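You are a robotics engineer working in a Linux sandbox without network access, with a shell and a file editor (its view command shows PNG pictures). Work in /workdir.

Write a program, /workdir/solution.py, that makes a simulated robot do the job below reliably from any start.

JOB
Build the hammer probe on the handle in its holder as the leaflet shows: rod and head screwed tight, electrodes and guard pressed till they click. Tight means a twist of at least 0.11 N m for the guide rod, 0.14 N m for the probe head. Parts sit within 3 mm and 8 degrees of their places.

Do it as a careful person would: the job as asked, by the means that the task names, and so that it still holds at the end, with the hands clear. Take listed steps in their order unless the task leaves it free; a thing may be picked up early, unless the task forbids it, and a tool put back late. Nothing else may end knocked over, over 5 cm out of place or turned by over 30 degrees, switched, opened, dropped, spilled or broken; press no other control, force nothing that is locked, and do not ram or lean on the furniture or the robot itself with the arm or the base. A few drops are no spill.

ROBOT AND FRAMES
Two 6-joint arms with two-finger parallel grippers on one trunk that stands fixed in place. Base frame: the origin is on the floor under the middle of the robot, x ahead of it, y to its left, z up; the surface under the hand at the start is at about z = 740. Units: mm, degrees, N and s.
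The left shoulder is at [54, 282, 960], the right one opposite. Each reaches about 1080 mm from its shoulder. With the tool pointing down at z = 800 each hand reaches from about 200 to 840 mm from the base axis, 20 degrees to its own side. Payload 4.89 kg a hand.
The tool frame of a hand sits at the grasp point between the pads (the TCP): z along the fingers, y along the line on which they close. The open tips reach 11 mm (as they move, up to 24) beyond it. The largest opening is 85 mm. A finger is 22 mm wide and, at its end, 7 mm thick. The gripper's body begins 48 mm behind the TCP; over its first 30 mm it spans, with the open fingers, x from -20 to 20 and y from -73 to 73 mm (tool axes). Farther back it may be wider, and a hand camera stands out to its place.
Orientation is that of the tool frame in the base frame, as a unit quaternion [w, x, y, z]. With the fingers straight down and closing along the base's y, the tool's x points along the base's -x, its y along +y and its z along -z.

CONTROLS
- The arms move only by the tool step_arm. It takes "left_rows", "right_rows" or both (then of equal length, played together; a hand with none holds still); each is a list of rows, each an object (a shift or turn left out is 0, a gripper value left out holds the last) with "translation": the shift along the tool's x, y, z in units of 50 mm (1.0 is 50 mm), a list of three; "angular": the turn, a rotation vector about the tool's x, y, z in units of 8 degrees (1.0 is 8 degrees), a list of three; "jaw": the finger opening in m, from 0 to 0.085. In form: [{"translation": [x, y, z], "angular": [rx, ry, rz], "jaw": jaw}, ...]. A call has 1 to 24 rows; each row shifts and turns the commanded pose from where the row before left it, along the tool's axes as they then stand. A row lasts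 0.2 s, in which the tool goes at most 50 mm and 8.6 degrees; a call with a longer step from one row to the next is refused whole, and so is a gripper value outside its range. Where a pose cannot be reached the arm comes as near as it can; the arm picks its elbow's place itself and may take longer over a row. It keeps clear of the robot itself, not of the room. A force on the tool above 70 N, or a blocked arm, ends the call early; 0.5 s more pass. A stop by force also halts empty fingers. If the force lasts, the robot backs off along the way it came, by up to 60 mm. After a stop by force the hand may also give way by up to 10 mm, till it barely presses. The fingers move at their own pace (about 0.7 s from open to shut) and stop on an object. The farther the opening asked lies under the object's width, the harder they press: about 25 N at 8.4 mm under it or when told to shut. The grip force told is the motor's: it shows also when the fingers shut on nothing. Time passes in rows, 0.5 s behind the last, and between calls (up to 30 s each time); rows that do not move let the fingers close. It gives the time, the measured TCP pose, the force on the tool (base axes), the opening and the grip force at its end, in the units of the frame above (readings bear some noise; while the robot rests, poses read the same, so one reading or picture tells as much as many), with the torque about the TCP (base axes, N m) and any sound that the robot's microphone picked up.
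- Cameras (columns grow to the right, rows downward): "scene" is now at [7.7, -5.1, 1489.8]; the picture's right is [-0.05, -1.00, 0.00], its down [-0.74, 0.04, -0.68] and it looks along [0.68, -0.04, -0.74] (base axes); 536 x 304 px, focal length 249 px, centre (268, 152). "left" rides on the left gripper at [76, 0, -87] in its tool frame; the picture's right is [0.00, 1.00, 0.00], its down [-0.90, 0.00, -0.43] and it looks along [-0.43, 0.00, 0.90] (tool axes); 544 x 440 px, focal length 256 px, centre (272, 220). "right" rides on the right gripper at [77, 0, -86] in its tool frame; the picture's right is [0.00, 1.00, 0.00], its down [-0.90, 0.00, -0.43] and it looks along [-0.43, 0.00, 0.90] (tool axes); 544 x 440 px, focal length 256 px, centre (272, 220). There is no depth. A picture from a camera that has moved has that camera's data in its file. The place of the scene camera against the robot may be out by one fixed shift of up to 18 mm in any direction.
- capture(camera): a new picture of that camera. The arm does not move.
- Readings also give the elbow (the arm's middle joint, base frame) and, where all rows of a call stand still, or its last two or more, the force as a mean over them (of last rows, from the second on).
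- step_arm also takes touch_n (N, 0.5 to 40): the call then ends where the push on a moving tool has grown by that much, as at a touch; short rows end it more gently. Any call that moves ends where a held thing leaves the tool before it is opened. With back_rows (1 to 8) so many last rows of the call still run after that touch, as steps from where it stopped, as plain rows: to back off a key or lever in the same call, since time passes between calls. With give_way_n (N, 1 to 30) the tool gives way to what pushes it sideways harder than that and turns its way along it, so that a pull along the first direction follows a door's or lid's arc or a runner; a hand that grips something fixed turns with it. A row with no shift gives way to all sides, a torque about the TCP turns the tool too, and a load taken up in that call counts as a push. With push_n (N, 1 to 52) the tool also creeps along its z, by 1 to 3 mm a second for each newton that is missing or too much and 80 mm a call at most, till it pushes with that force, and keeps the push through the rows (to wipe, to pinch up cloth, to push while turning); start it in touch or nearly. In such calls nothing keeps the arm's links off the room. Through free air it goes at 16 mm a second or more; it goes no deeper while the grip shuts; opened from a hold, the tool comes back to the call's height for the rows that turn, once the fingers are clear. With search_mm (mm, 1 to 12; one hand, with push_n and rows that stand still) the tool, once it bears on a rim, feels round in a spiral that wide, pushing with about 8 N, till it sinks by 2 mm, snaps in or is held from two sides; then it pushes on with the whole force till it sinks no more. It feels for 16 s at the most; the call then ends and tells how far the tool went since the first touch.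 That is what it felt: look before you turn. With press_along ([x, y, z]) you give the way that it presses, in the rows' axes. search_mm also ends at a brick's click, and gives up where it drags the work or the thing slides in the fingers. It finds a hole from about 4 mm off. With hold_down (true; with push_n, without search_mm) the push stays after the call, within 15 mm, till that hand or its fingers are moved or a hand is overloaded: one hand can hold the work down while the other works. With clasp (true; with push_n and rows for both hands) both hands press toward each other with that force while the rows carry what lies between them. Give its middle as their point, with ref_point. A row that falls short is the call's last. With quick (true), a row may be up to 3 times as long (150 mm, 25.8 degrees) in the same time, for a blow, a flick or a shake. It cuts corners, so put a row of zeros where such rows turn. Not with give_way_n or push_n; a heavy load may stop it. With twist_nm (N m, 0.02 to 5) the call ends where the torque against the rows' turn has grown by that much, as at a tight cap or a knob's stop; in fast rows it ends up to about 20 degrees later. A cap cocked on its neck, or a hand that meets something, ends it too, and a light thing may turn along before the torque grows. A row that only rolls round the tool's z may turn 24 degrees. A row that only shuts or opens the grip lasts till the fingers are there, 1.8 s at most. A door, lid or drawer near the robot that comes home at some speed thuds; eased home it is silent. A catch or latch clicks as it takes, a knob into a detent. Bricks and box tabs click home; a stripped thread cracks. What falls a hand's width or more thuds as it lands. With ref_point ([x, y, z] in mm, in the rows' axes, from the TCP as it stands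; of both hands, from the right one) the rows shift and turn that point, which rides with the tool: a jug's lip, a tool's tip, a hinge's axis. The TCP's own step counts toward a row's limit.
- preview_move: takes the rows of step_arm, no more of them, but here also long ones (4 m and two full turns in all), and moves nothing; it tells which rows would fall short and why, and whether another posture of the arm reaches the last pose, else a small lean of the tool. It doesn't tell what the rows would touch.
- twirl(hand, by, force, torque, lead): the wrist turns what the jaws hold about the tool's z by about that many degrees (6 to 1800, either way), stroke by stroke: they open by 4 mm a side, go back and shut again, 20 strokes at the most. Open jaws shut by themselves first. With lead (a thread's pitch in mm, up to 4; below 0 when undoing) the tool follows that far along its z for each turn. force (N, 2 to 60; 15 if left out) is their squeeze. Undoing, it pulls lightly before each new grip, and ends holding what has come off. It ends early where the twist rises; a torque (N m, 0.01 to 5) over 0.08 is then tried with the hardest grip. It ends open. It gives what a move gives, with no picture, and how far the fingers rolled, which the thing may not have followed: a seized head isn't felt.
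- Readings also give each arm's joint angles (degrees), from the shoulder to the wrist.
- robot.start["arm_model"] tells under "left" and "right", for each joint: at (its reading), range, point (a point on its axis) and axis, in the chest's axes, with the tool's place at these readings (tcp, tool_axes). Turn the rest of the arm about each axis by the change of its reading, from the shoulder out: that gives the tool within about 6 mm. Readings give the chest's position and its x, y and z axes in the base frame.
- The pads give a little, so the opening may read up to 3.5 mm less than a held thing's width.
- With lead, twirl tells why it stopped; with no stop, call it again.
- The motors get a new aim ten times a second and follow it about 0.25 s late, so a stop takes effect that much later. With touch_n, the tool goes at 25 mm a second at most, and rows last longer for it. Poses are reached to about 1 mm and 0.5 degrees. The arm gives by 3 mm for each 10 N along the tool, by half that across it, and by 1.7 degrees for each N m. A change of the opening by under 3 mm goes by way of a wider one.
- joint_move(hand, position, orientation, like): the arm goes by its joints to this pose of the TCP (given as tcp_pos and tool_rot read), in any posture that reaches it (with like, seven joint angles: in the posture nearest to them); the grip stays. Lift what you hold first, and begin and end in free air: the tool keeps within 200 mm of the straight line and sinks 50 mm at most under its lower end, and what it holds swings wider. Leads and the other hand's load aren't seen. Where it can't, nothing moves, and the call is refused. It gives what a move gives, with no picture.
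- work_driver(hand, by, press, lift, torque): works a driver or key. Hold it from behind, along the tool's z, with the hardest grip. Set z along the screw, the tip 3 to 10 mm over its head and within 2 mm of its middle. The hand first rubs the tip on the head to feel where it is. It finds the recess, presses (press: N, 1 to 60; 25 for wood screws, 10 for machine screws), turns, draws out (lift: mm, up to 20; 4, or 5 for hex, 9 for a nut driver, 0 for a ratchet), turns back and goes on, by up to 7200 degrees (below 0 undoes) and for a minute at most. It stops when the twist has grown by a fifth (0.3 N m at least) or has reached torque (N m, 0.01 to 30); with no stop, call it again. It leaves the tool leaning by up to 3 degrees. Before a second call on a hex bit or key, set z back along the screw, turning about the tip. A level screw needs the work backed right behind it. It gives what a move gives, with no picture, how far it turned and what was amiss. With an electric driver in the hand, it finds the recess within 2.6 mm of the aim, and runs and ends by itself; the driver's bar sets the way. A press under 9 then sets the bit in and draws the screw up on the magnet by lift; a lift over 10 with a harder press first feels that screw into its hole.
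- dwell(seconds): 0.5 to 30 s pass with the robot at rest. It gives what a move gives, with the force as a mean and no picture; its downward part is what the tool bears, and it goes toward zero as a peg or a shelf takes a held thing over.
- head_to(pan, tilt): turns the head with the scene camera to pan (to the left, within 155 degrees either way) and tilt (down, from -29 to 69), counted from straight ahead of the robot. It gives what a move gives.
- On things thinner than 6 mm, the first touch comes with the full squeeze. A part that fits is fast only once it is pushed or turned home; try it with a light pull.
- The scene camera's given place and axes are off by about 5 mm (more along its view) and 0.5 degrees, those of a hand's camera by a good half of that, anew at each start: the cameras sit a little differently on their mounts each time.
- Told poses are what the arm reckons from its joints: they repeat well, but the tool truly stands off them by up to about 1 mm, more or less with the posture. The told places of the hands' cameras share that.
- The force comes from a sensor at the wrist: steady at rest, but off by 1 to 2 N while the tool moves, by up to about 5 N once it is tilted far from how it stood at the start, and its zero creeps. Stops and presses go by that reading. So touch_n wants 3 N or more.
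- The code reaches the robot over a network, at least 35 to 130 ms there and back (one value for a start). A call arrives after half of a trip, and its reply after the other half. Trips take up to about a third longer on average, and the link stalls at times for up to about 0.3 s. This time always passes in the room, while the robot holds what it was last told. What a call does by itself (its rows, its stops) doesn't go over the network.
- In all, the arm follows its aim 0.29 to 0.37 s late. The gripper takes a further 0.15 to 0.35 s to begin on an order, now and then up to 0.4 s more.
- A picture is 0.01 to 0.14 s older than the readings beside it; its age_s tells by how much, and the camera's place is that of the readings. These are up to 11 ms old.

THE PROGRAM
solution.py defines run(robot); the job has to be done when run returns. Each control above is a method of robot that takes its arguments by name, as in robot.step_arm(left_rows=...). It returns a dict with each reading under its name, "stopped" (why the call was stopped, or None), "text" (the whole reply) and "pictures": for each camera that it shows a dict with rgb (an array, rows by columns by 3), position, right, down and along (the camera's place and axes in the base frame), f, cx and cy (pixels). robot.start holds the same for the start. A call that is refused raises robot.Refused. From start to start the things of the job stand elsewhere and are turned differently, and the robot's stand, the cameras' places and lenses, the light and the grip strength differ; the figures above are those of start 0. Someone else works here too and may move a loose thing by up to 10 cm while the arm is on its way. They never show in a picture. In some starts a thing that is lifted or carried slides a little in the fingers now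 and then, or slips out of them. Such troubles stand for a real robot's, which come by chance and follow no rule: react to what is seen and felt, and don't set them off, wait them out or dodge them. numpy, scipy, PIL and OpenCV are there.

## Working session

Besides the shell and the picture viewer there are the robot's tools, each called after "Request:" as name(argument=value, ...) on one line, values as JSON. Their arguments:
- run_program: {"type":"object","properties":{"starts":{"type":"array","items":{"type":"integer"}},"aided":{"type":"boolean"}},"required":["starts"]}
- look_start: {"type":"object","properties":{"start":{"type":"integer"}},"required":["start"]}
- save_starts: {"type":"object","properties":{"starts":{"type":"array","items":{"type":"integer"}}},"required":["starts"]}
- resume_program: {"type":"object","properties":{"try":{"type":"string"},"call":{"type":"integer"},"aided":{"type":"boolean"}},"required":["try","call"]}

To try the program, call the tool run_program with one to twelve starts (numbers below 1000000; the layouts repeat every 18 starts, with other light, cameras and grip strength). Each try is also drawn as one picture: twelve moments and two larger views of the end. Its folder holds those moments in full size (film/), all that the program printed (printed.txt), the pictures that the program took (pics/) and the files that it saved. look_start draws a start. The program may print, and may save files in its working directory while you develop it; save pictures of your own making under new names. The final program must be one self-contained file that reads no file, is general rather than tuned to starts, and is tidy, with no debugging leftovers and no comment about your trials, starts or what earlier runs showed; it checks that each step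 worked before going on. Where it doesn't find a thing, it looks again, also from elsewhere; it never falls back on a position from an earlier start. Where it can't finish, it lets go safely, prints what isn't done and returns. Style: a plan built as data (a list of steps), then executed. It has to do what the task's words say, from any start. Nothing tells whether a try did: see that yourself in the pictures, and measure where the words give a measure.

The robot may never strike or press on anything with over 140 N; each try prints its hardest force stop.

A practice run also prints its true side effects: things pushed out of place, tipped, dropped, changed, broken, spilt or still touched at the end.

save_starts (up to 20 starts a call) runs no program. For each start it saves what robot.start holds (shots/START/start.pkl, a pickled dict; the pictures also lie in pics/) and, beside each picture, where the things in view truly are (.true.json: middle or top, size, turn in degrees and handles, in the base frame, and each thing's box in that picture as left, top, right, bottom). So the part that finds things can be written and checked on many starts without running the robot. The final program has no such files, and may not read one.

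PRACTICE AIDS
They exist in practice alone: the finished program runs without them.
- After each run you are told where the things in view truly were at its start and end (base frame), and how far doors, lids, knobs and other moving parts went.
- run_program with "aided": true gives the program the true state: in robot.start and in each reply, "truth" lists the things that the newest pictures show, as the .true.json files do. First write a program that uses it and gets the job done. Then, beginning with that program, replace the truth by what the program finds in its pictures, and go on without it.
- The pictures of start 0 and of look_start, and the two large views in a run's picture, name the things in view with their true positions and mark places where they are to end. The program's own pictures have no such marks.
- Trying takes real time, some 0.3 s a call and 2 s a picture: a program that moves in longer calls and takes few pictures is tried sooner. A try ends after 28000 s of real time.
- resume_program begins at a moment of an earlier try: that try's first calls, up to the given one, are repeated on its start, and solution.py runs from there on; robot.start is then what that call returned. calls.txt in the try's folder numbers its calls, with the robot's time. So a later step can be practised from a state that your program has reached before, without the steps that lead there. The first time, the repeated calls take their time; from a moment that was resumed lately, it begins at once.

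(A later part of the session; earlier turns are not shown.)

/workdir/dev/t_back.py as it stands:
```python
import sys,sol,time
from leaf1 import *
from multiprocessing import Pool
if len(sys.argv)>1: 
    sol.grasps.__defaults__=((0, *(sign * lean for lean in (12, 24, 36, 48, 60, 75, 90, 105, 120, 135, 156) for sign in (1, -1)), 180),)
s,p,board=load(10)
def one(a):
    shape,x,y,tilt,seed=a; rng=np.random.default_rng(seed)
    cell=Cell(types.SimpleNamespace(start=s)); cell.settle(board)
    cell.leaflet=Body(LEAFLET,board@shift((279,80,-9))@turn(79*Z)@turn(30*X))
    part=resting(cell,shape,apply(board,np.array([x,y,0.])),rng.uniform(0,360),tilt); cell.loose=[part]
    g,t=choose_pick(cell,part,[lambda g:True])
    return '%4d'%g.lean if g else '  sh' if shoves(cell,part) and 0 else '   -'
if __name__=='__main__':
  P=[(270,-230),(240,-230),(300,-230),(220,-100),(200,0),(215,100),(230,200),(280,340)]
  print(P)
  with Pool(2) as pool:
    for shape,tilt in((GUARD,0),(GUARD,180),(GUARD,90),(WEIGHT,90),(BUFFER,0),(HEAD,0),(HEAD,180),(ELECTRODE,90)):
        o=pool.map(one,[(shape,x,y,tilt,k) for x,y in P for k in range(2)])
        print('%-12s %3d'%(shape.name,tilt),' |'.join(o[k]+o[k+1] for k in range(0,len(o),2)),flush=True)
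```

```bash
cd /workdir && head -40 dev/t_fall.py
```

```text
import sys,time,collections
from t_plan import *
def setup(seed,k,how):
    rng=np.random.default_rng(seed); r=Fake(seed%18); cell=Cell(r)
    L=world(cell,r.start['truth']); cell.calibrated=True
    for st in PLAN[:k]:
        L.remove(next(b for b in L if b.shape is st.shape))
        cell.probe=Body(joined((cell.probe.shape,0,0),(st.shape,st.side,st.seat)),cell.probe.pose@turn(Z*rng.uniform(-90,90)*(st.shape is HEAD)))
    step=PLAN[k]; sh=step.shape
    L=[b for b in L if b.shape is not sh]; cell.loose=L
    S=Solids(cell.things(grow=0))
    while True:
        near=rng.random()<0.4
        p=apply(cell.board,np.array([*(rng.uniform(-90,90,2) if near else rng.uniform((-230,-300),(170,300))),0]))
        tilt={'up':0,'down':180,'lie':90}[how]
        if how=='lie': tilt={'guide rod':94,'electrode':90,'probe head':90}.get(sh.name,90)
        b=Body(sh,turn(Z*rng.uniform(0,360))@turn(tilt*Y)@turn(Z*rng.uniform(0,360))@shift(-Z*sh.height/2))
        b.pose=shift(p*(X+Y)+Z*(cell.floor(p)-b.lowest))@b.pose
        B=b.balls(); pts=np.array([b.at(0),b.at(sh.height),*B[:,:3]])
        if (S.distance(B[:,:3])-B[:,3]).min()>0 and np.ptp(cell.floor(pts))==0 and (sh is ROD or np.ptp(cell.floor(p+sh.radius*np.array([X,-X,Y,-Y])))==0): break
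    cell.loose.append(b); gap=(S.distance(B[:,:3])-B[:,3]).min()
    for a in cell.arms: a.park()
    return r,cell,step,b,gap
def one(a):
    import signal
    def h(*x): raise TimeoutError
    signal.signal(signal.SIGALRM,h); signal.alarm(100)
    try: return one_(a)
    except TimeoutError: return a[1],a[2],False,'seed %d TIMEOUT '%a[0]+' '.join(LOG)+' '+' '.join(f.name for f in traceback.extract_tb(sys.exc_info()[2]))
    finally: signal.alarm(0)
def one_(a):
    seed,k,how=a; LOG.clear(); r,cell,step,b,gap=setup(seed,k,how); at=apply(inv(cell.board),b.middle); t=time.process_time(); ok=True
    sh=sol.shove
    def shv(c,p):
        ln=sol.Arm.line; moves=[]
        def line(a,goal,step=15,**o):
            if step==4: moves.append(goal[:3,3]-a.pose[:3,3]); LOG.append('SHOVE%d'%angle(goal[:3,2],-Z))
            return ln(a,goal,step,**o)
        sol.Arm.line=line; sh(c,p); sol.Arm.line=ln
        if moves: p.pose=shift(unit(moves[0])*70)@p.pose
```

```bash
cd /workdir && rm -rf dev/src_v8 && cp -r src dev/src_v8 && sed -n 40,70p dev/t_fall.py && timeout 400 dev/py dev/t_back.py
```

```text
        if moves: p.pose=shift(unit(moves[0])*70)@p.pose
        else: LOG.append('NOSHOVE')
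    sol.shove=shv
    for cell.setbacks in range(3):
        try: bring_on(cell,fetch(cell,step),step); ok=True; break
        except Failed as e:
            LOG.append('!! '+str(e).replace('neither hand can get at the','')); ok=False; stand_back(cell)
            if 'NOSHOVE' in LOG: break
    sol.shove=sh
    return k,how,ok,'seed %d at %s gap %d cpu %d '%(seed,np.round(at[:2]),gap,time.process_time()-t)+' '.join(LOG)
if __name__=='__main__':
    patch(); n=int(sys.argv[1])
    cases=[(int(x.split(':')[0]),x.split(':')[1]) for x in sys.argv[2:]]
    with Pool(2) as p:
        for k,how in cases:
            R=p.map(one,[(s,k,how) for s in range(n)],1)
            print(PLAN[k].shape.name,how,sum(r[2] for r in R),'/',n,'| setdown',sum('SET_DOWN' in r[3] for r in R),'handover',sum('HAND_OVER' in r[3] for r in R),flush=True)
            for r in R:
                if not r[2] or '!!' in r[3] or 'SET_DOWN' in r[3] and how=='lie' and k!=4: print('    ',r[2],r[3],flush=True)
[(270, -230), (240, -230), (300, -230), (220, -100), (200, 0), (215, 100), (230, 200), (280, 340)]
guard          0   12  12 |  12  12 |  24  24 |  12  12 |  12  12 |  12  12 |  12  12 |  12  12
guard        180 -156-156 | 180 180 |-156-156 |   -   - |-156-156 |-156-156 |-156-156 |-156-156
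guard         90  -90 -75 | -90 -90 | -75 -75 |   - -60 | -90 -90 | -90 -75 | -90 -90 | -90 -75
slide weight  90  -90 -75 | -90 -90 | -75 -75 |   - -75 | -90 -90 | -90 -75 | -90 -90 | -90 -75
buffer         0   12  12 |   0   0 |  12  12 |   -   - |  12  12 |  12  12 |  12  12 |  12  12
probe head     0   12  12 |   0   0 |  24  24 |   -   - |  12  12 |  12  12 |  12  12 |  12  12
probe head   180 -156-156 | 180 180 |-156-156 |-135-135 |-156-156 |-156-156 |-156-156 |-156-156
electrode     90  -75 -75 | -90 -90 | -75 -75 |   -   - | -75 -75 |   - -75 | -75 -75 |   - -75
```

```bash
cd /workdir && (nohup dev/py dev/t_fall.py 14 2:lie 0:lie 7:lie 7:down 4:lie 4:down 5:lie 1:lie > /tmp/fall.txt 2>&1 &) ; cmp solution.py dev/sol.py && echo plain; tail -5 solution.py
```

```text
plain
            break
        except (Failed, robot.Refused) as trouble:
            print(f'Setback (clear the hands): {trouble}')
    for step in steps:
        print('Not done:', step.text)
```

Request:
run_program(starts=[142,143,144,145,146,147,148,149,150,151,152,153])

```text
start 142: the program ran to its end; ended at 823 s after 453 calls; force stops 0; side effects: none; picture: runs/035_start142/film.png
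truly, at the start (base frame, mm): rubber buffer middle [667.0, -143.0, 755.0], turned -155.0 degrees; rubber buffer middle [879.0, -38.0, 746.0], turned 93.0 degrees; slide weight middle [513.0, 168.0, 780.0], turned 154.0 degrees; guide rod middle [589.0, 143.0, 771.0], turned 0.0 degrees; probe head middle [842.0, 15.0, 763.0], turned 100.0 degrees; electrode middle [615.0, -110.0, 771.0], turned -55.0 degrees; electrode middle [696.0, -217.0, 771.0], turned -46.0 degrees; electrode guard middle [840.0, -302.0, 777.0], turned -7.0 degrees; folded teal t-shirt middle [623.0, -458.0, 771.0], turned -89.0 degrees; folded teal t-shirt middle [616.0, -453.0, 750.0], turned -91.0 degrees; yellow t-shirt middle [843.0, -445.0, 769.0], its own corners (two of the hem, then the upper outer ends) [[892.0, -465.0, 742.0], [826.0, -460.0, 741.0], [758.0, -466.0, 741.0], [909.0, -407.0, 741.0]], the middle of its top edge [789.0, -430.0, 762.0], 20% lying open; red long-sleeved top middle [750.0, 398.0, 768.0], its own corners (two of the hem, then the upper outer ends) [[763.0, 314.0, 744.0], [719.0, 323.0, 741.0], [677.0, 402.0, 755.0], [748.0, 458.0, 755.0]], the middle of its top edge [669.0, 419.0, 753.0], 15% lying open; probe handle middle [710.0, -20.0, 788.0], turned -90.0 degrees; hammer probe parts board middle [680.0, -20.0, 761.0], turned -90.0 degrees
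truly, at the end (base frame, mm): rubber buffer middle [709.0, -21.0, 846.0], turned -138.0 degrees; rubber buffer middle [710.0, -21.0, 920.0], turned 121.0 degrees; slide weight middle [710.0, -21.0, 883.0], turned 138.0 degrees; guide rod middle [709.0, -21.0, 884.0], turned 73.0 degrees; probe head middle [709.0, -21.0, 954.0], turned -15.0 degrees; electrode middle [721.0, -24.0, 982.0], turned -55.0 degrees; electrode middle [697.0, -17.0, 982.0], turned -29.0 degrees; electrode guard middle [709.0, -21.0, 983.0], turned 21.0 degrees; folded teal t-shirt middle [623.0, -458.0, 771.0], turned -89.0 degrees; folded teal t-shirt middle [616.0, -453.0, 750.0], turned -91.0 degrees; red long-sleeved top middle [750.0, 398.0, 768.0], its own corners (two of the hem, then the upper outer ends) [[763.0, 314.0, 744.0], [719.0, 323.0, 741.0], [677.0, 402.0, 755.0], [748.0, 458.0, 755.0]], the middle of its top edge [669.0, 419.0, 753.0], 15% lying open
Done: screw the guide rod into the handle
Done: slide the first buffer onto the rod
Done: slide the weight onto the rod
Done: slide the second buffer onto the rod
Done: screw the probe head onto the rod
Done: press the first electrode into the head
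Done: press the second electrode into the head
Done: press the guard onto the head

start 143: the program ran to its end; ended at 861 s after 453 calls; force stops 0; side effects: none; picture: runs/035_start143/film.png
truly, at the start (base frame, mm): rubber buffer middle [604.0, 20.0, 755.0], turned -118.0 degrees; rubber buffer middle [503.0, -34.0, 752.0], turned -95.0 degrees; slide weight middle [648.0, 343.0, 780.0], turned -147.0 degrees; guide rod middle [589.0, 293.0, 771.0], turned 0.0 degrees; probe head middle [789.0, 74.0, 763.0], turned 45.0 degrees; electrode middle [841.0, -29.0, 771.0], turned 57.0 degrees; electrode middle [493.0, 211.0, 762.0], turned -28.0 degrees; electrode guard middle [673.0, 204.0, 777.0], turned 30.0 degrees; folded teal t-shirt middle [623.0, -308.0, 771.0], turned -89.0 degrees; folded teal t-shirt middle [617.0, -303.0, 750.0], turned -91.0 degrees; probe handle middle [710.0, 130.0, 788.0], turned -90.0 degrees; yellow t-shirt middle [843.0, -295.0, 769.0], its own corners (two of the hem, then the upper outer ends) [[892.0, -315.0, 742.0], [826.0, -310.0, 741.0], [758.0, -316.0, 741.0], [909.0, -257.0, 741.0]], the middle of its top edge [789.0, -280.0, 762.0], 20% lying open; hammer probe parts board middle [680.0, 130.0, 761.0], turned -90.0 degrees
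truly, at the end (base frame, mm): rubber buffer middle [711.0, 130.0, 920.0], turned -99.0 degrees; slide weight middle [711.0, 129.0, 883.0], turned -166.0 degrees; guide rod middle [711.0, 130.0, 884.0], turned 87.0 degrees; probe head middle [711.0, 130.0, 954.0], turned 164.0 degrees; electrode guard middle [711.0, 130.0, 983.0], turned 28.0 degrees; folded teal t-shirt middle [623.0, -308.0, 771.0], turned -89.0 degrees; folded teal t-shirt middle [617.0, -303.0, 750.0], turned -91.0 degrees; red long-sleeved top middle [750.0, 548.0, 768.0], its own corners (two of the hem, then the upper outer ends) [[763.0, 464.0, 744.0], [719.0, 473.0, 741.0], [677.0, 552.0, 755.0], [748.0, 608.0, 755.0]], the middle of its top edge [669.0, 569.0, 753.0], 15% lying open; probe handle middle [711.0, 130.0, 788.0], turned -90.0 degrees; hammer probe parts board middle [680.0, 130.0, 761.0], turned -90.0 degrees
Done: screw the guide rod into the handle
Done: slide the first buffer onto the rod
Done: slide the weight onto the rod
Done: slide the second buffer onto the rod
Done: screw the probe head onto the rod
Done: press the first electrode into the head
Done: press the second electrode into the head
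Done: press the guard onto the head

start 144: the program ran to its end; ended at 863 s after 485 calls; force stops 0; side effects: none; picture: runs/035_start144/film.png
truly, at the start (base frame, mm): rubber buffer middle [520.0, 53.0, 755.0], turned -22.0 degrees; rubber buffer middle [744.0, -243.0, 755.0], turned -27.0 degrees; slide weight middle [783.0, 93.0, 780.0], turned 144.0 degrees; guide rod middle [589.0, 193.0, 771.0], turned 0.0 degrees; probe head middle [763.0, 162.0, 763.0], turned 96.0 degrees; electrode middle [800.0, 27.0, 771.0], turned 33.0 degrees; electrode middle [588.0, -78.0, 771.0], turned 41.0 degrees; electrode guard middle [864.0, 56.0, 774.0], turned -30.0 degrees; folded teal t-shirt middle [623.0, -408.0, 771.0], turned -89.0 degrees; folded teal t-shirt middle [617.0, -403.0, 750.0], turned -91.0 degrees; probe handle middle [710.0, 30.0, 788.0], turned -90.0 degrees; red long-sleeved top middle [750.0, 448.0, 768.0], its own corners (two of the hem, then the upper outer ends) [[763.0, 364.0, 744.0], [719.0, 373.0, 741.0], [677.0, 452.0, 755.0], [748.0, 508.0, 755.0]], the middle of its top edge [669.0, 469.0, 753.0], 15% lying open; hammer probe parts board middle [680.0, 30.0, 761.0], turned -90.0 degrees; yellow t-shirt middle [843.0, -395.0, 769.0], its own corners (two of the hem, then the upper outer ends) [[892.0, -415.0, 742.0], [826.0, -410.0, 741.0], [758.0, -416.0, 741.0], [909.0, -357.0, 741.0]], the middle of its top edge [789.0, -380.0, 762.0], 20% lying open
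truly, at the end (base frame, mm): rubber buffer middle [711.0, 30.0, 846.0], turned -22.0 degrees; rubber buffer middle [710.0, 30.0, 920.0], turned -15.0 degrees; slide weight middle [710.0, 30.0, 883.0], turned 141.0 degrees; guide rod middle [710.0, 30.0, 884.0], turned 71.0 degrees; probe head middle [710.0, 30.0, 954.0], turned -168.0 degrees; electrode guard middle [710.0, 30.0, 983.0], turned -18.0 degrees; folded teal t-shirt middle [623.0, -408.0, 771.0], turned -89.0 degrees; folded teal t-shirt middle [617.0, -403.0, 750.0], turned -91.0 degrees; red long-sleeved top middle [750.0, 448.0, 768.0], its own corners (two of the hem, then the upper outer ends) [[763.0, 364.0, 744.0], [719.0, 373.0, 741.0], [677.0, 452.0, 755.0], [748.0, 508.0, 755.0]], the middle of its top edge [669.0, 469.0, 753.0], 15% lying open; yellow t-shirt middle [843.0, -395.0, 769.0], its own corners (two of the hem, then the upper outer ends) [[892.0, -415.0, 742.0], [826.0, -410.0, 741.0], [758.0, -416.0, 741.0], [909.0, -357.0, 741.0]], the middle of its top edge [789.0, -380.0, 762.0], 20% lying open
Done: screw the guide rod into the handle
Done: slide the first buffer onto the rod
Done: slide the weight onto the rod
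Done: slide the second buffer onto the rod
Setback (screw the probe head onto the rod): the probe head has moved
Done: screw the probe head onto the rod
Done: press the first electrode into the head
Done: press the second electrode into the head
Done: press the guard onto the head

start 145: the program ran to its end; ended at 840 s after 436 calls; force stops 0; side effects: none; picture: runs/035_start145/film.png
truly, at the start (base frame, mm): rubber buffer middle [725.0, 215.0, 755.0], turned -51.0 degrees; rubber buffer middle [569.0, -195.0, 755.0], turned -140.0 degrees; slide weight middle [841.0, 123.0, 780.0], turned 118.0 degrees; guide rod middle [639.0, 143.0, 771.0], turned 0.0 degrees; probe head middle [789.0, -177.0, 763.0], turned 86.0 degrees; electrode middle [771.0, 69.0, 771.0], turned 175.0 degrees; electrode middle [906.0, -274.0, 762.0], turned 129.0 degrees; electrode guard middle [696.0, -119.0, 777.0], turned 101.0 degrees; probe handle middle [760.0, -20.0, 788.0], turned -90.0 degrees; folded teal t-shirt middle [673.0, -458.0, 771.0], turned -89.0 degrees; folded teal t-shirt middle [666.0, -453.0, 750.0], turned -91.0 degrees
truly, at the end (base frame, mm): rubber buffer middle [760.0, -21.0, 846.0], turned -63.0 degrees; rubber buffer middle [760.0, -21.0, 920.0], turned -121.0 degrees; slide weight middle [759.0, -21.0, 883.0], turned 103.0 degrees; guide rod middle [760.0, -20.0, 884.0], turned 72.0 degrees; probe head middle [760.0, -20.0, 954.0], turned 150.0 degrees; electrode middle [770.0, -27.0, 982.0], turned 175.0 degrees; electrode middle [749.0, -14.0, 982.0], turned -157.0 degrees; electrode guard middle [760.0, -20.0, 983.0], turned 101.0 degrees; folded teal t-shirt middle [673.0, -458.0, 771.0], turned -89.0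 degrees; folded teal t-shirt middle [666.0, -453.0, 750.0], turned -91.0 degrees; red long-sleeved top middle [800.0, 398.0, 768.0], its own corners (two of the hem, then the upper outer ends) [[813.0, 314.0, 744.0], [769.0, 323.0, 741.0], [727.0, 402.0, 755.0], [798.0, 458.0, 755.0]], the middle of its top edge [719.0, 419.0, 753.0], 15% lying open
Done: screw the guide rod into the handle
Done: slide the first buffer onto the rod
Done: slide the weight onto the rod
Done: slide the second buffer onto the rod
Done: screw the probe head onto the rod
Done: press the first electrode into the head
Done: press the second electrode into the head
Done: press the guard onto the head

start 146: the program ran to its end; ended at 782 s after 442 calls; force stops 0; side effects: none; picture: runs/035_start146/film.png
truly, at the start (base frame, mm): rubber buffer middle [682.0, 262.0, 755.0], turned 149.0 degrees; rubber buffer middle [836.0, -27.0, 755.0], turned 33.0 degrees; slide weight middle [598.0, 37.0, 780.0], turned 86.0 degrees; guide rod middle [589.0, 243.0, 771.0], turned 0.0 degrees; probe head middle [740.0, -97.0, 763.0], turned -4.0 degrees; electrode middle [556.0, -114.0, 771.0], turned 146.0 degrees; electrode middle [569.0, -56.0, 771.0], turned 111.0 degrees; electrode guard middle [498.0, -112.0, 775.0], turned 82.0 degrees; red long-sleeved top middle [750.0, 498.0, 768.0], its own corners (two of the hem, then the upper outer ends) [[763.0, 414.0, 744.0], [719.0, 423.0, 741.0], [677.0, 502.0, 755.0], [748.0, 558.0, 755.0]], the middle of its top edge [669.0, 519.0, 753.0], 15% lying open; probe handle middle [710.0, 80.0, 788.0], turned -90.0 degrees; folded teal t-shirt middle [623.0, -358.0, 771.0], turned -89.0 degrees; folded teal t-shirt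 middle [617.0, -353.0, 750.0], turned -91.0 degrees; hammer probe parts board middle [680.0, 80.0, 761.0], turned -90.0 degrees; hammer probe leaflet middle [1051.0, 216.0, 873.0], turned -94.0 degrees
truly, at the end (base frame, mm): rubber buffer middle [710.0, 79.0, 920.0], turned 131.0 degrees; rubber buffer middle [711.0, 80.0, 846.0], turned 64.0 degrees; slide weight middle [710.0, 79.0, 883.0], turned 83.0 degrees; guide rod middle [711.0, 79.0, 884.0], turned 87.0 degrees; probe head middle [711.0, 79.0, 954.0], turned 116.0 degrees; electrode guard middle [711.0, 79.0, 983.0], turned 90.0 degrees; folded teal t-shirt middle [623.0, -358.0, 771.0], turned -89.0 degrees; folded teal t-shirt middle [617.0, -353.0, 750.0], turned -91.0 degrees; red long-sleeved top middle [750.0, 498.0, 768.0], its own corners (two of the hem, then the upper outer ends) [[763.0, 414.0, 744.0], [719.0, 423.0, 741.0], [677.0, 502.0, 755.0], [748.0, 558.0, 755.0]], the middle of its top edge [669.0, 519.0, 753.0], 15% lying open; yellow t-shirt middle [843.0, -345.0, 769.0], its own corners (two of the hem, then the upper outer ends) [[892.0, -365.0, 742.0], [826.0, -360.0, 741.0], [758.0, -366.0, 741.0], [909.0, -307.0, 741.0]], the middle of its top edge [789.0, -330.0, 762.0], 20% lying open; probe handle middle [711.0, 79.0, 788.0], turned -89.0 degrees
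Done: screw the guide rod into the handle
Done: slide the first buffer onto the rod
Done: slide the weight onto the rod
Done: slide the second buffer onto the rod
Done: screw the probe head onto the rod
Done: press the first electrode into the head
Done: press the second electrode into the head
Done: press the guard onto the head

start 147: the program ran to its end; ended at 822 s after 457 calls; force stops 0; side effects: none; picture: runs/035_start147/film.png
truly, at the start (base frame, mm): rubber buffer middle [672.0, -22.0, 755.0], turned -80.0 degrees; rubber buffer middle [846.0, 23.0, 755.0], turned -104.0 degrees; slide weight middle [729.0, 170.0, 780.0], turned 110.0 degrees; guide rod middle [589.0, 43.0, 771.0], turned 0.0 degrees; probe head middle [885.0, -207.0, 754.0], turned 131.0 degrees; electrode middle [726.0, -420.0, 771.0], turned 103.0 degrees; electrode middle [792.0, -151.0, 771.0], turned -33.0 degrees; electrode guard middle [612.0, -158.0, 777.0], turned 145.0 degrees; red long-sleeved top middle [750.0, 298.0, 768.0], its own corners (two of the hem, then the upper outer ends) [[763.0, 214.0, 744.0], [719.0, 223.0, 741.0], [677.0, 302.0, 755.0], [748.0, 358.0, 755.0]], the middle of its top edge [669.0, 319.0, 753.0], 15% lying open; probe handle middle [710.0, -120.0, 788.0], turned -90.0 degrees; hammer probe parts board middle [680.0, -120.0, 761.0], turned -90.0 degrees
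truly, at the end (base frame, mm): rubber buffer middle [709.0, -120.0, 846.0], turned -99.0 degrees; rubber buffer middle [710.0, -120.0, 920.0], turned -58.0 degrees; slide weight middle [710.0, -120.0, 883.0], turned 95.0 degrees; guide rod middle [709.0, -120.0, 884.0], turned 76.0 degrees; probe head middle [709.0, -120.0, 954.0], turned -31.0 degrees; electrode middle [699.0, -114.0, 982.0], turned 144.0 degrees; electrode middle [720.0, -127.0, 982.0], turned -33.0 degrees; electrode guard middle [709.0, -120.0, 983.0], turned 145.0 degrees; folded teal t-shirt middle [623.0, -558.0, 771.0], turned -89.0 degrees; folded teal t-shirt middle [616.0, -553.0, 750.0], turned -91.0 degrees; red long-sleeved top middle [750.0, 298.0, 768.0], its own corners (two of the hem, then the upper outer ends) [[763.0, 214.0, 744.0], [719.0, 223.0, 741.0], [677.0, 302.0, 755.0], [748.0, 358.0, 755.0]], the middle of its top edge [669.0, 319.0, 753.0], 15% lying open; probe handle middle [709.0, -120.0, 788.0], turned -90.0 degrees; hammer probe parts board middle [680.0, -120.0, 761.0], turned -90.0 degrees
Done: screw the guide rod into the handle
Done: slide the first buffer onto the rod
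Done: slide the weight onto the rod
Setback (slide the second buffer onto the rod): the buffer slipped out of the left hand
Done: slide the second buffer onto the rod
Done: screw the probe head onto the rod
Done: press the first electrode into the head
Done: press the second electrode into the head
Done: press the guard onto the head

start 148: the program ran to its end; ended at 802 s after 452 calls; force stops 0; side effects: none; picture: runs/035_start148/film.png
truly, at the start (base frame, mm): rubber buffer middle [567.0, -153.0, 755.0], turned -44.0 degrees; rubber buffer middle [792.0, -43.0, 755.0], turned 40.0 degrees; slide weight middle [679.0, 124.0, 780.0], turned 50.0 degrees; guide rod middle [589.0, 143.0, 771.0], turned 0.0 degrees; probe head middle [823.0, 149.0, 763.0], turned 100.0 degrees; electrode middle [779.0, -140.0, 771.0], turned 110.0 degrees; electrode middle [692.0, -167.0, 771.0], turned 46.0 degrees; electrode guard middle [583.0, -46.0, 777.0], turned -36.0 degrees; folded teal t-shirt middle [623.0, -458.0, 771.0], turned -89.0 degrees; folded teal t-shirt middle [616.0, -453.0, 750.0], turned -91.0 degrees; red long-sleeved top middle [750.0, 398.0, 768.0], its own corners (two of the hem, then the upper outer ends) [[763.0, 314.0, 744.0], [719.0, 323.0, 741.0], [677.0, 402.0, 755.0], [748.0, 458.0, 755.0]], the middle of its top edge [669.0, 419.0, 753.0], 15% lying open; probe handle middle [710.0, -20.0, 788.0], turned -90.0 degrees; yellow t-shirt middle [843.0, -445.0, 769.0], its own corners (two of the hem, then the upper outer ends) [[892.0, -465.0, 742.0], [826.0, -460.0, 741.0], [758.0, -466.0, 741.0], [909.0, -407.0, 741.0]], the middle of its top edge [789.0, -430.0, 762.0], 20% lying open; hammer probe parts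 board middle [680.0, -20.0, 761.0], turned -90.0 degrees
truly, at the end (base frame, mm): rubber buffer middle [710.0, -21.0, 920.0], turned -33.0 degrees; rubber buffer middle [710.0, -21.0, 846.0], turned 32.0 degrees; slide weight middle [710.0, -20.0, 883.0], turned 33.0 degrees; guide rod middle [710.0, -21.0, 884.0], turned 68.0 degrees; probe head middle [710.0, -21.0, 954.0], turned -150.0 degrees; electrode middle [721.0, -14.0, 982.0], turned 125.0 degrees; electrode middle [699.0, -27.0, 982.0], turned 76.0 degrees; electrode guard middle [710.0, -21.0, 983.0], turned -37.0 degrees; folded teal t-shirt middle [623.0, -458.0, 771.0], turned -89.0 degrees; folded teal t-shirt middle [616.0, -453.0, 750.0], turned -91.0 degrees; red long-sleeved top middle [750.0, 398.0, 768.0], its own corners (two of the hem, then the upper outer ends) [[763.0, 314.0, 744.0], [719.0, 323.0, 741.0], [677.0, 402.0, 755.0], [748.0, 458.0, 755.0]], the middle of its top edge [669.0, 419.0, 753.0], 15% lying open
Done: screw the guide rod into the handle
Done: slide the first buffer onto the rod
Done: slide the weight onto the rod
Done: slide the second buffer onto the rod
Done: screw the probe head onto the rod
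Done: press the first electrode into the head
Done: press the second electrode into the head
Done: press the guard onto the head

start 149: the program ran to its end; ended at 795 s after 437 calls; force stops 0; side effects: none; picture: runs/035_start149/film.png
truly, at the start (base frame, mm): rubber buffer middle [595.0, 14.0, 755.0], turned 179.0 degrees; rubber buffer middle [575.0, -219.0, 755.0], turned -139.0 degrees; slide weight middle [933.0, 117.0, 771.0], turned 40.0 degrees; guide rod middle [639.0, 143.0, 771.0], turned 0.0 degrees; probe head middle [771.0, -172.0, 763.0], turned 89.0 degrees; electrode middle [897.0, -85.0, 771.0], turned 21.0 degrees; electrode middle [657.0, -295.0, 771.0], turned 81.0 degrees; electrode guard middle [627.0, -154.0, 777.0], turned 144.0 degrees; folded teal t-shirt middle [673.0, -458.0, 771.0], turned -89.0 degrees; folded teal t-shirt middle [667.0, -452.0, 750.0], turned -91.0 degrees; red long-sleeved top middle [800.0, 398.0, 768.0], its own corners (two of the hem, then the upper outer ends) [[813.0, 314.0, 744.0], [769.0, 323.0, 741.0], [727.0, 402.0, 755.0], [798.0, 458.0, 755.0]], the middle of its top edge [719.0, 419.0, 753.0], 15% lying open; probe handle middle [760.0, -20.0, 788.0], turned -90.0 degrees; yellow t-shirt middle [894.0, -445.0, 769.0], its own corners (two of the hem, then the upper outer ends) [[942.0, -465.0, 742.0], [876.0, -459.0, 741.0], [808.0, -465.0, 741.0], [959.0, -407.0, 741.0]], the middle of its top edge [839.0, -430.0, 762.0], 20% lying open; hammer probe parts board middle [730.0, -20.0, 761.0], turned -90.0 degrees
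truly, at the end (base frame, mm): rubber buffer middle [759.0, -21.0, 846.0], turned 176.0 degrees; rubber buffer middle [759.0, -21.0, 920.0], turned -125.0 degrees; slide weight middle [760.0, -21.0, 883.0], turned 56.0 degrees; guide rod middle [759.0, -20.0, 884.0], turned 73.0 degrees; probe head middle [759.0, -20.0, 954.0], turned -30.0 degrees; electrode middle [770.0, -27.0, 982.0], turned 51.0 degrees; electrode middle [748.0, -14.0, 982.0], turned 95.0 degrees; electrode guard middle [759.0, -20.0, 983.0], turned 159.0 degrees; folded teal t-shirt middle [673.0, -458.0, 771.0], turned -89.0 degrees; folded teal t-shirt middle [667.0, -452.0, 750.0], turned -91.0 degrees; red long-sleeved top middle [800.0, 398.0, 768.0], its own corners (two of the hem, then the upper outer ends) [[813.0, 314.0, 744.0], [769.0, 323.0, 741.0], [727.0, 402.0, 755.0], [798.0, 458.0, 755.0]], the middle of its top edge [719.0, 419.0, 753.0], 15% lying open
Done: screw the guide rod into the handle
Done: slide the first buffer onto the rod
Done: slide the weight onto the rod
Done: slide the second buffer onto the rod
Done: screw the probe head onto the rod
Done: press the first electrode into the head
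Done: press the second electrode into the head
Done: press the guard onto the head

start 150: the program ran to its end; ended at 820 s after 469 calls; force stops 0; side effects: none; picture: runs/035_start150/film.png
truly, at the start (base frame, mm): rubber buffer middle [642.0, -18.0, 755.0], turned -163.0 degrees; rubber buffer middle [802.0, 6.0, 755.0], turned -173.0 degrees; slide weight middle [801.0, 265.0, 780.0], turned 150.0 degrees; guide rod middle [589.0, 243.0, 771.0], turned 0.0 degrees; probe head middle [533.0, 1.0, 763.0], turned 83.0 degrees; electrode middle [584.0, 92.0, 771.0], turned 94.0 degrees; electrode middle [810.0, -202.0, 771.0], turned 43.0 degrees; electrode guard middle [630.0, 66.0, 777.0], turned -94.0 degrees; folded teal t-shirt middle [623.0, -358.0, 771.0], turned -89.0 degrees; folded teal t-shirt middle [617.0, -353.0, 750.0], turned -91.0 degrees; probe handle middle [710.0, 80.0, 788.0], turned -90.0 degrees; yellow t-shirt middle [843.0, -345.0, 769.0], its own corners (two of the hem, then the upper outer ends) [[892.0, -365.0, 742.0], [826.0, -360.0, 741.0], [758.0, -366.0, 741.0], [909.0, -307.0, 741.0]], the middle of its top edge [789.0, -330.0, 762.0], 20% lying open; hammer probe parts board middle [680.0, 80.0, 761.0], turned -90.0 degrees
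truly, at the end (base frame, mm): rubber buffer middle [711.0, 81.0, 920.0], turned -165.0 degrees; slide weight middle [711.0, 81.0, 883.0], turned 134.0 degrees; guide rod middle [711.0, 80.0, 884.0], turned 88.0 degrees; probe head middle [711.0, 80.0, 954.0], turned -121.0 degrees; electrode guard middle [711.0, 80.0, 983.0], turned -94.0 degrees; folded teal t-shirt middle [623.0, -358.0, 771.0], turned -89.0 degrees; folded teal t-shirt middle [617.0, -353.0, 750.0], turned -91.0 degrees; red long-sleeved top middle [750.0, 498.0, 768.0], its own corners (two of the hem, then the upper outer ends) [[763.0, 414.0, 744.0], [719.0, 423.0, 741.0], [677.0, 502.0, 755.0], [748.0, 558.0, 755.0]], the middle of its top edge [669.0, 519.0, 753.0], 15% lying open; yellow t-shirt middle [843.0, -345.0, 769.0], its own corners (two of the hem, then the upper outer ends) [[892.0, -365.0, 742.0], [826.0, -360.0, 741.0], [758.0, -366.0, 741.0], [909.0, -307.0, 741.0]], the middle of its top edge [789.0, -330.0, 762.0], 20% lying open; probe handle middle [711.0, 80.0, 788.0], turned -91.0 degrees
Done: screw the guide rod into the handle
Setback (slide the first buffer onto the rod): the buffer has moved
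Done: slide the first buffer onto the rod
Done: slide the weight onto the rod
Done: slide the second buffer onto the rod
Done: screw the probe head onto the rod
Done: press the first electrode into the head
Done: press the second electrode into the head
Done: press the guard onto the head

start 151: the program ran to its end; ended at 854 s after 498 calls; force stops 0; side effects: none; picture: runs/035_start151/film.png
truly, at the start (base frame, mm): rubber buffer middle [857.0, -147.0, 752.0], turned -23.0 degrees; rubber buffer middle [819.0, -291.0, 755.0], turned -60.0 degrees; slide weight middle [530.0, 59.0, 780.0], turned -121.0 degrees; guide rod middle [589.0, 143.0, 771.0], turned 0.0 degrees; probe head middle [841.0, -24.0, 763.0], turned 160.0 degrees; electrode middle [501.0, -110.0, 762.0], turned 78.0 degrees; electrode middle [603.0, -99.0, 771.0], turned 157.0 degrees; electrode guard middle [757.0, -208.0, 777.0], turned 30.0 degrees; folded teal t-shirt middle [623.0, -458.0, 771.0], turned -89.0 degrees; folded teal t-shirt middle [617.0, -452.0, 750.0], turned -91.0 degrees; probe handle middle [710.0, -20.0, 788.0], turned -90.0 degrees; hammer probe parts board middle [680.0, -20.0, 761.0], turned -90.0 degrees; red long-sleeved top middle [750.0, 398.0, 768.0], its own corners (two of the hem, then the upper outer ends) [[763.0, 314.0, 744.0], [719.0, 323.0, 741.0], [677.0, 402.0, 755.0], [748.0, 458.0, 755.0]], the middle of its top edge [669.0, 419.0, 753.0], 15% lying open; yellow t-shirt middle [844.0, -445.0, 769.0], its own corners (two of the hem, then the upper outer ends) [[892.0, -465.0, 742.0], [826.0, -459.0, 741.0], [758.0, -465.0, 741.0], [909.0, -407.0, 741.0]], the middle of its top edge [789.0, -430.0, 762.0], 20%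 lying open
truly, at the end (base frame, mm): rubber buffer middle [709.0, -21.0, 846.0], turned -47.0 degrees; rubber buffer middle [709.0, -21.0, 920.0], turned -44.0 degrees; slide weight middle [709.0, -21.0, 883.0], turned -120.0 degrees; guide rod middle [709.0, -20.0, 884.0], turned 71.0 degrees; probe head middle [709.0, -20.0, 954.0], turned 45.0 degrees; electrode middle [700.0, -29.0, 982.0], turned 49.0 degrees; electrode middle [718.0, -11.0, 982.0], turned 156.0 degrees; electrode guard middle [709.0, -20.0, 983.0], turned 43.0 degrees; folded teal t-shirt middle [623.0, -458.0, 771.0], turned -89.0 degrees; folded teal t-shirt middle [617.0, -452.0, 750.0], turned -91.0 degrees; red long-sleeved top middle [750.0, 398.0, 768.0], its own corners (two of the hem, then the upper outer ends) [[763.0, 314.0, 744.0], [719.0, 323.0, 741.0], [677.0, 402.0, 755.0], [748.0, 458.0, 755.0]], the middle of its top edge [669.0, 419.0, 753.0], 15% lying open
Done: screw the guide rod into the handle
Done: slide the first buffer onto the rod
Done: slide the weight onto the rod
Done: slide the second buffer onto the rod
Done: screw the probe head onto the rod
Done: press the first electrode into the head
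Done: press the second electrode into the head
Done: press the guard onto the head

start 152: the program ran to its end; ended at 786 s after 424 calls; force stops 0; side effects: none; picture: runs/035_start152/film.png
truly, at the start (base frame, mm): rubber buffer middle [708.0, 155.0, 755.0], turned 78.0 degrees; rubber buffer middle [675.0, -352.0, 755.0], turned -41.0 degrees; slide weight middle [822.0, 161.0, 780.0], turned -56.0 degrees; guide rod middle [639.0, 93.0, 771.0], turned 0.0 degrees; probe head middle [542.0, -150.0, 760.0], turned -102.0 degrees; electrode middle [799.0, -160.0, 771.0], turned 123.0 degrees; electrode middle [657.0, -166.0, 771.0], turned 65.0 degrees; electrode guard middle [666.0, -25.0, 777.0], turned 14.0 degrees; red long-sleeved top middle [800.0, 348.0, 768.0], its own corners (two of the hem, then the upper outer ends) [[813.0, 264.0, 744.0], [769.0, 273.0, 741.0], [727.0, 352.0, 755.0], [798.0, 408.0, 755.0]], the middle of its top edge [719.0, 369.0, 753.0], 15% lying open; probe handle middle [760.0, -70.0, 788.0], turned -90.0 degrees; hammer probe parts board middle [730.0, -70.0, 761.0], turned -90.0 degrees; folded teal t-shirt middle [673.0, -508.0, 771.0], turned -89.0 degrees; folded teal t-shirt middle [666.0, -503.0, 750.0], turned -91.0 degrees; yellow t-shirt middle [893.0, -495.0, 769.0], its own corners (two of the hem, then the upper outer ends) [[942.0, -515.0, 742.0], [876.0, -510.0, 741.0], [808.0, -516.0, 741.0], [959.0, -457.0, 741.0]], the middle of its top edge [839.0, -480.0, 762.0], 20% lying open
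truly, at the end (base frame, mm): rubber buffer middle [759.0, -71.0, 920.0], turned -12.0 degrees; slide weight middle [759.0, -70.0, 883.0], turned -85.0 degrees; probe head middle [760.0, -70.0, 954.0], turned 136.0 degrees; electrode middle [769.0, -79.0, 982.0], turned 123.0 degrees; electrode middle [751.0, -62.0, 982.0], turned 80.0 degrees; electrode guard middle [760.0, -70.0, 983.0], turned 15.0 degrees; folded teal t-shirt middle [673.0, -508.0, 771.0], turned -89.0 degrees; folded teal t-shirt middle [666.0, -503.0, 750.0], turned -91.0 degrees; red long-sleeved top middle [800.0, 348.0, 768.0], its own corners (two of the hem, then the upper outer ends) [[813.0, 264.0, 744.0], [769.0, 273.0, 741.0], [727.0, 352.0, 755.0], [798.0, 408.0, 755.0]], the middle of its top edge [719.0, 369.0, 753.0], 15% lying open
Done: screw the guide rod into the handle
Done: slide the first buffer onto the rod
Done: slide the weight onto the rod
Done: slide the second buffer onto the rod
Done: screw the probe head onto the rod
Done: press the first electrode into the head
Done: press the second electrode into the head
Done: press the guard onto the head

start 153: the program ran to its end; ended at 917 s after 518 calls; force stops 0; side effects: none; picture: runs/035_start153/film.png
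truly, at the start (base frame, mm): rubber buffer middle [506.0, 33.0, 753.0], turned -56.0 degrees; rubber buffer middle [525.0, -213.0, 755.0], turned -60.0 degrees; slide weight middle [683.0, 150.0, 780.0], turned -40.0 degrees; guide rod middle [589.0, 93.0, 771.0], turned 0.0 degrees; probe head middle [828.0, -127.0, 763.0], turned -164.0 degrees; electrode middle [825.0, -306.0, 771.0], turned 31.0 degrees; electrode middle [524.0, -150.0, 771.0], turned -130.0 degrees; electrode guard middle [758.0, -357.0, 777.0], turned -107.0 degrees; folded teal t-shirt middle [623.0, -508.0, 771.0], turned -89.0 degrees; folded teal t-shirt middle [616.0, -503.0, 750.0], turned -91.0 degrees; red long-sleeved top middle [750.0, 348.0, 768.0], its own corners (two of the hem, then the upper outer ends) [[763.0, 264.0, 744.0], [719.0, 273.0, 741.0], [677.0, 352.0, 755.0], [748.0, 408.0, 755.0]], the middle of its top edge [669.0, 369.0, 753.0], 15% lying open; yellow t-shirt middle [843.0, -495.0, 769.0], its own corners (two of the hem, then the upper outer ends) [[892.0, -515.0, 742.0], [826.0, -510.0, 741.0], [758.0, -516.0, 741.0], [909.0, -457.0, 741.0]], the middle of its top edge [789.0, -480.0, 762.0], 20% lying open
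truly, at the end (base frame, mm): rubber buffer middle [710.0, -71.0, 846.0], turned 30.0 degrees; rubber buffer middle [711.0, -71.0, 920.0], turned -52.0 degrees; slide weight middle [711.0, -70.0, 883.0], turned -55.0 degrees; guide rod middle [710.0, -70.0, 884.0], turned 72.0 degrees; probe head middle [710.0, -70.0, 954.0], turned -105.0 degrees; electrode middle [707.0, -82.0, 982.0], turned 32.0 degrees; electrode middle [714.0, -58.0, 982.0], turned -135.0 degrees; electrode guard middle [710.0, -70.0, 983.0], turned -75.0 degrees; folded teal t-shirt middle [623.0, -508.0, 771.0], turned -89.0 degrees; folded teal t-shirt middle [616.0, -503.0, 750.0], turned -91.0 degrees; red long-sleeved top middle [750.0, 348.0, 768.0], its own corners (two of the hem, then the upper outer ends) [[763.0, 264.0, 744.0], [719.0, 273.0, 741.0], [677.0, 352.0, 755.0], [748.0, 408.0, 755.0]], the middle of its top edge [669.0, 369.0, 753.0], 15% lying open
Done: screw the guide rod into the handle
Done: slide the first buffer onto the rod
Done: slide the weight onto the rod
Done: slide the second buffer onto the rod
Done: screw the probe head onto the rod
Done: press the first electrode into the head
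Done: press the second electrode into the head
Setback (press the guard onto the head): the guard slipped out of the right hand
Setback (press the guard onto the head): there was no room to get at the guard
Setback (press the guard onto the head): the guard has shifted in the hand
Done: press the guard onto the head
```

```bash
cd /workdir; cat /tmp/fall.txt | cut -c1-200; cat dev/ends.py; ls runs/035_start143/pics | tail -12; cat runs/035_start143/pics/$(ls runs/035_start143/pics | grep json | tail -1)
```

```text
slide weight lie 14 / 14 | setdown 0 handover 0
     True seed 2 at [ 38. -46.] gap 0 cpu 6 SHOVE24 !! there was no room to get at the slide weight wei:l-90
guide rod lie 13 / 14 | setdown 2 handover 13
     False seed 1 at [ -15. -102.] gap 2 cpu 7 NOSHOVE hea:r SET_DOWN !! there was no room to get at the guide rod
     True seed 10 at [-147.  197.] gap 6 cpu 17 SHOVE45 wei:l SET_DOWN !! there was no room to get at the guide rod rod:l-90@69 HAND_OVER rod:r han:l50 rod:r span24 rod:r50@25
guard lie 14 / 14 | setdown 0 handover 0
guard down 14 / 14 | setdown 1 handover 14
probe head lie 14 / 14 | setdown 11 handover 3
probe head down 13 / 14 | setdown 0 handover 13
     False seed 12 TIMEOUT  one one_ fetch pick choose_pick fits fits fits clearance balls links h
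electrode lie 14 / 14 | setdown 3 handover 0
     True seed 1 at [101. -54.] gap 58 cpu 8 ele:r-90@22 SET_DOWN ele:r90@22
     True seed 8 at [-44. -57.] gap 10 cpu 7 ele:r105o@22 SET_DOWN ele:r90@22
     True seed 10 at [34. 62.] gap 20 cpu 8 SHOVE29 !! there was no room to get at the electrode ele:l-75@22
     True seed 12 at [ 31. -69.] gap 12 cpu 7 ele:r-90@22 SET_DOWN ele:l90@22
buffer lie 14 / 14 | setdown 1 handover 0
     True seed 5 at [ -24. -129.] gap 6 cpu 6 SHOVE0 gua:r SET_DOWN !! there was no room to get at the buffer buf:r90@8
     True seed 7 at [  80. -165.] gap 2 cpu 7 SHOVE14 SHOVE14 !! there was no room to get at the buffer buf:r-90
import glob,json,sys,cv2,numpy as np
H={106:(710,-20),107:(710,130),108:(710,30),109:(760,-20),110:(710,80),111:(710,-120),112:(710,-20),113:(760,-20),114:(710,80),115:(710,-20),116:(760,-70),117:(710,-70)}
tiles=[]
for st,(x,y) in H.items():
    fs=sorted(glob.glob(f'/workdir/runs/031_start{st}/pics/*.png'))
    def crop(f):
        j=json.load(open(f[:-3]+'json')); R=np.array([j['right'],j['down'],j['along']]); im=cv2.imread(f)
        P=(np.array([[x,y,815],[x,y,1020]])-j['position'])@R.T; a,b=P[:,:2]/P[:,2:]*j['f']+(j['cx'],j['cy'])
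        u=(b-a); n=np.array([-u[1],u[0]])
        M=cv2.getAffineTransform(np.float32([a,b,a+n*0.3]),np.float32([[100,400],[100,20],[100+114,400]]))
        o=cv2.warpAffine(im,M,(200,420),flags=cv2.INTER_CUBIC); cv2.putText(o,str(st),(3,16),0,0.55,(0,255,255),2)
        return o,abs(P[0,2]-P[1,2])
    before=min((crop(f) for f in fs[-6:-4]),key=lambda p:p[1])[0]
    after=min((crop(f) for f in fs[-2:]),key=lambda p:p[1])[0]
    tiles.append(np.hstack([before,after]))
cv2.imwrite('/tmp/ends.png',np.vstack([np.hstack(tiles[k:k+4]) for k in (0,4,8)]))
486_left.json
486_left.png
487_right.json
487_right.png
489_left.json
489_left.png
490_right.json
490_right.png
498_left.json
498_left.png
501_left.json
501_left.png
{"position": [520.9, 131.7, 1046.7], "right": [0.0045, 1.0, -0.0025], "down": [0.0764, 0.0021, 0.997], "along": [0.997, -0.0046, -0.0764], "f": 256.1, "cx": 272.0, "cy": 220.0, "age_s": 0.05}
```

```bash
cd /workdir && sed -i 's/^H=.*/H={142:(710,-20),143:(710,130),144:(710,30),145:(760,-20),146:(710,80),147:(710,-120),148:(710,-20),149:(760,-20),150:(710,80),151:(710,-20),152:(760,-70),153:(710,-70)}/; s/031_start/035_start/' dev/ends.py && dev/py dev/ends.py
```

```text
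(no output)
```

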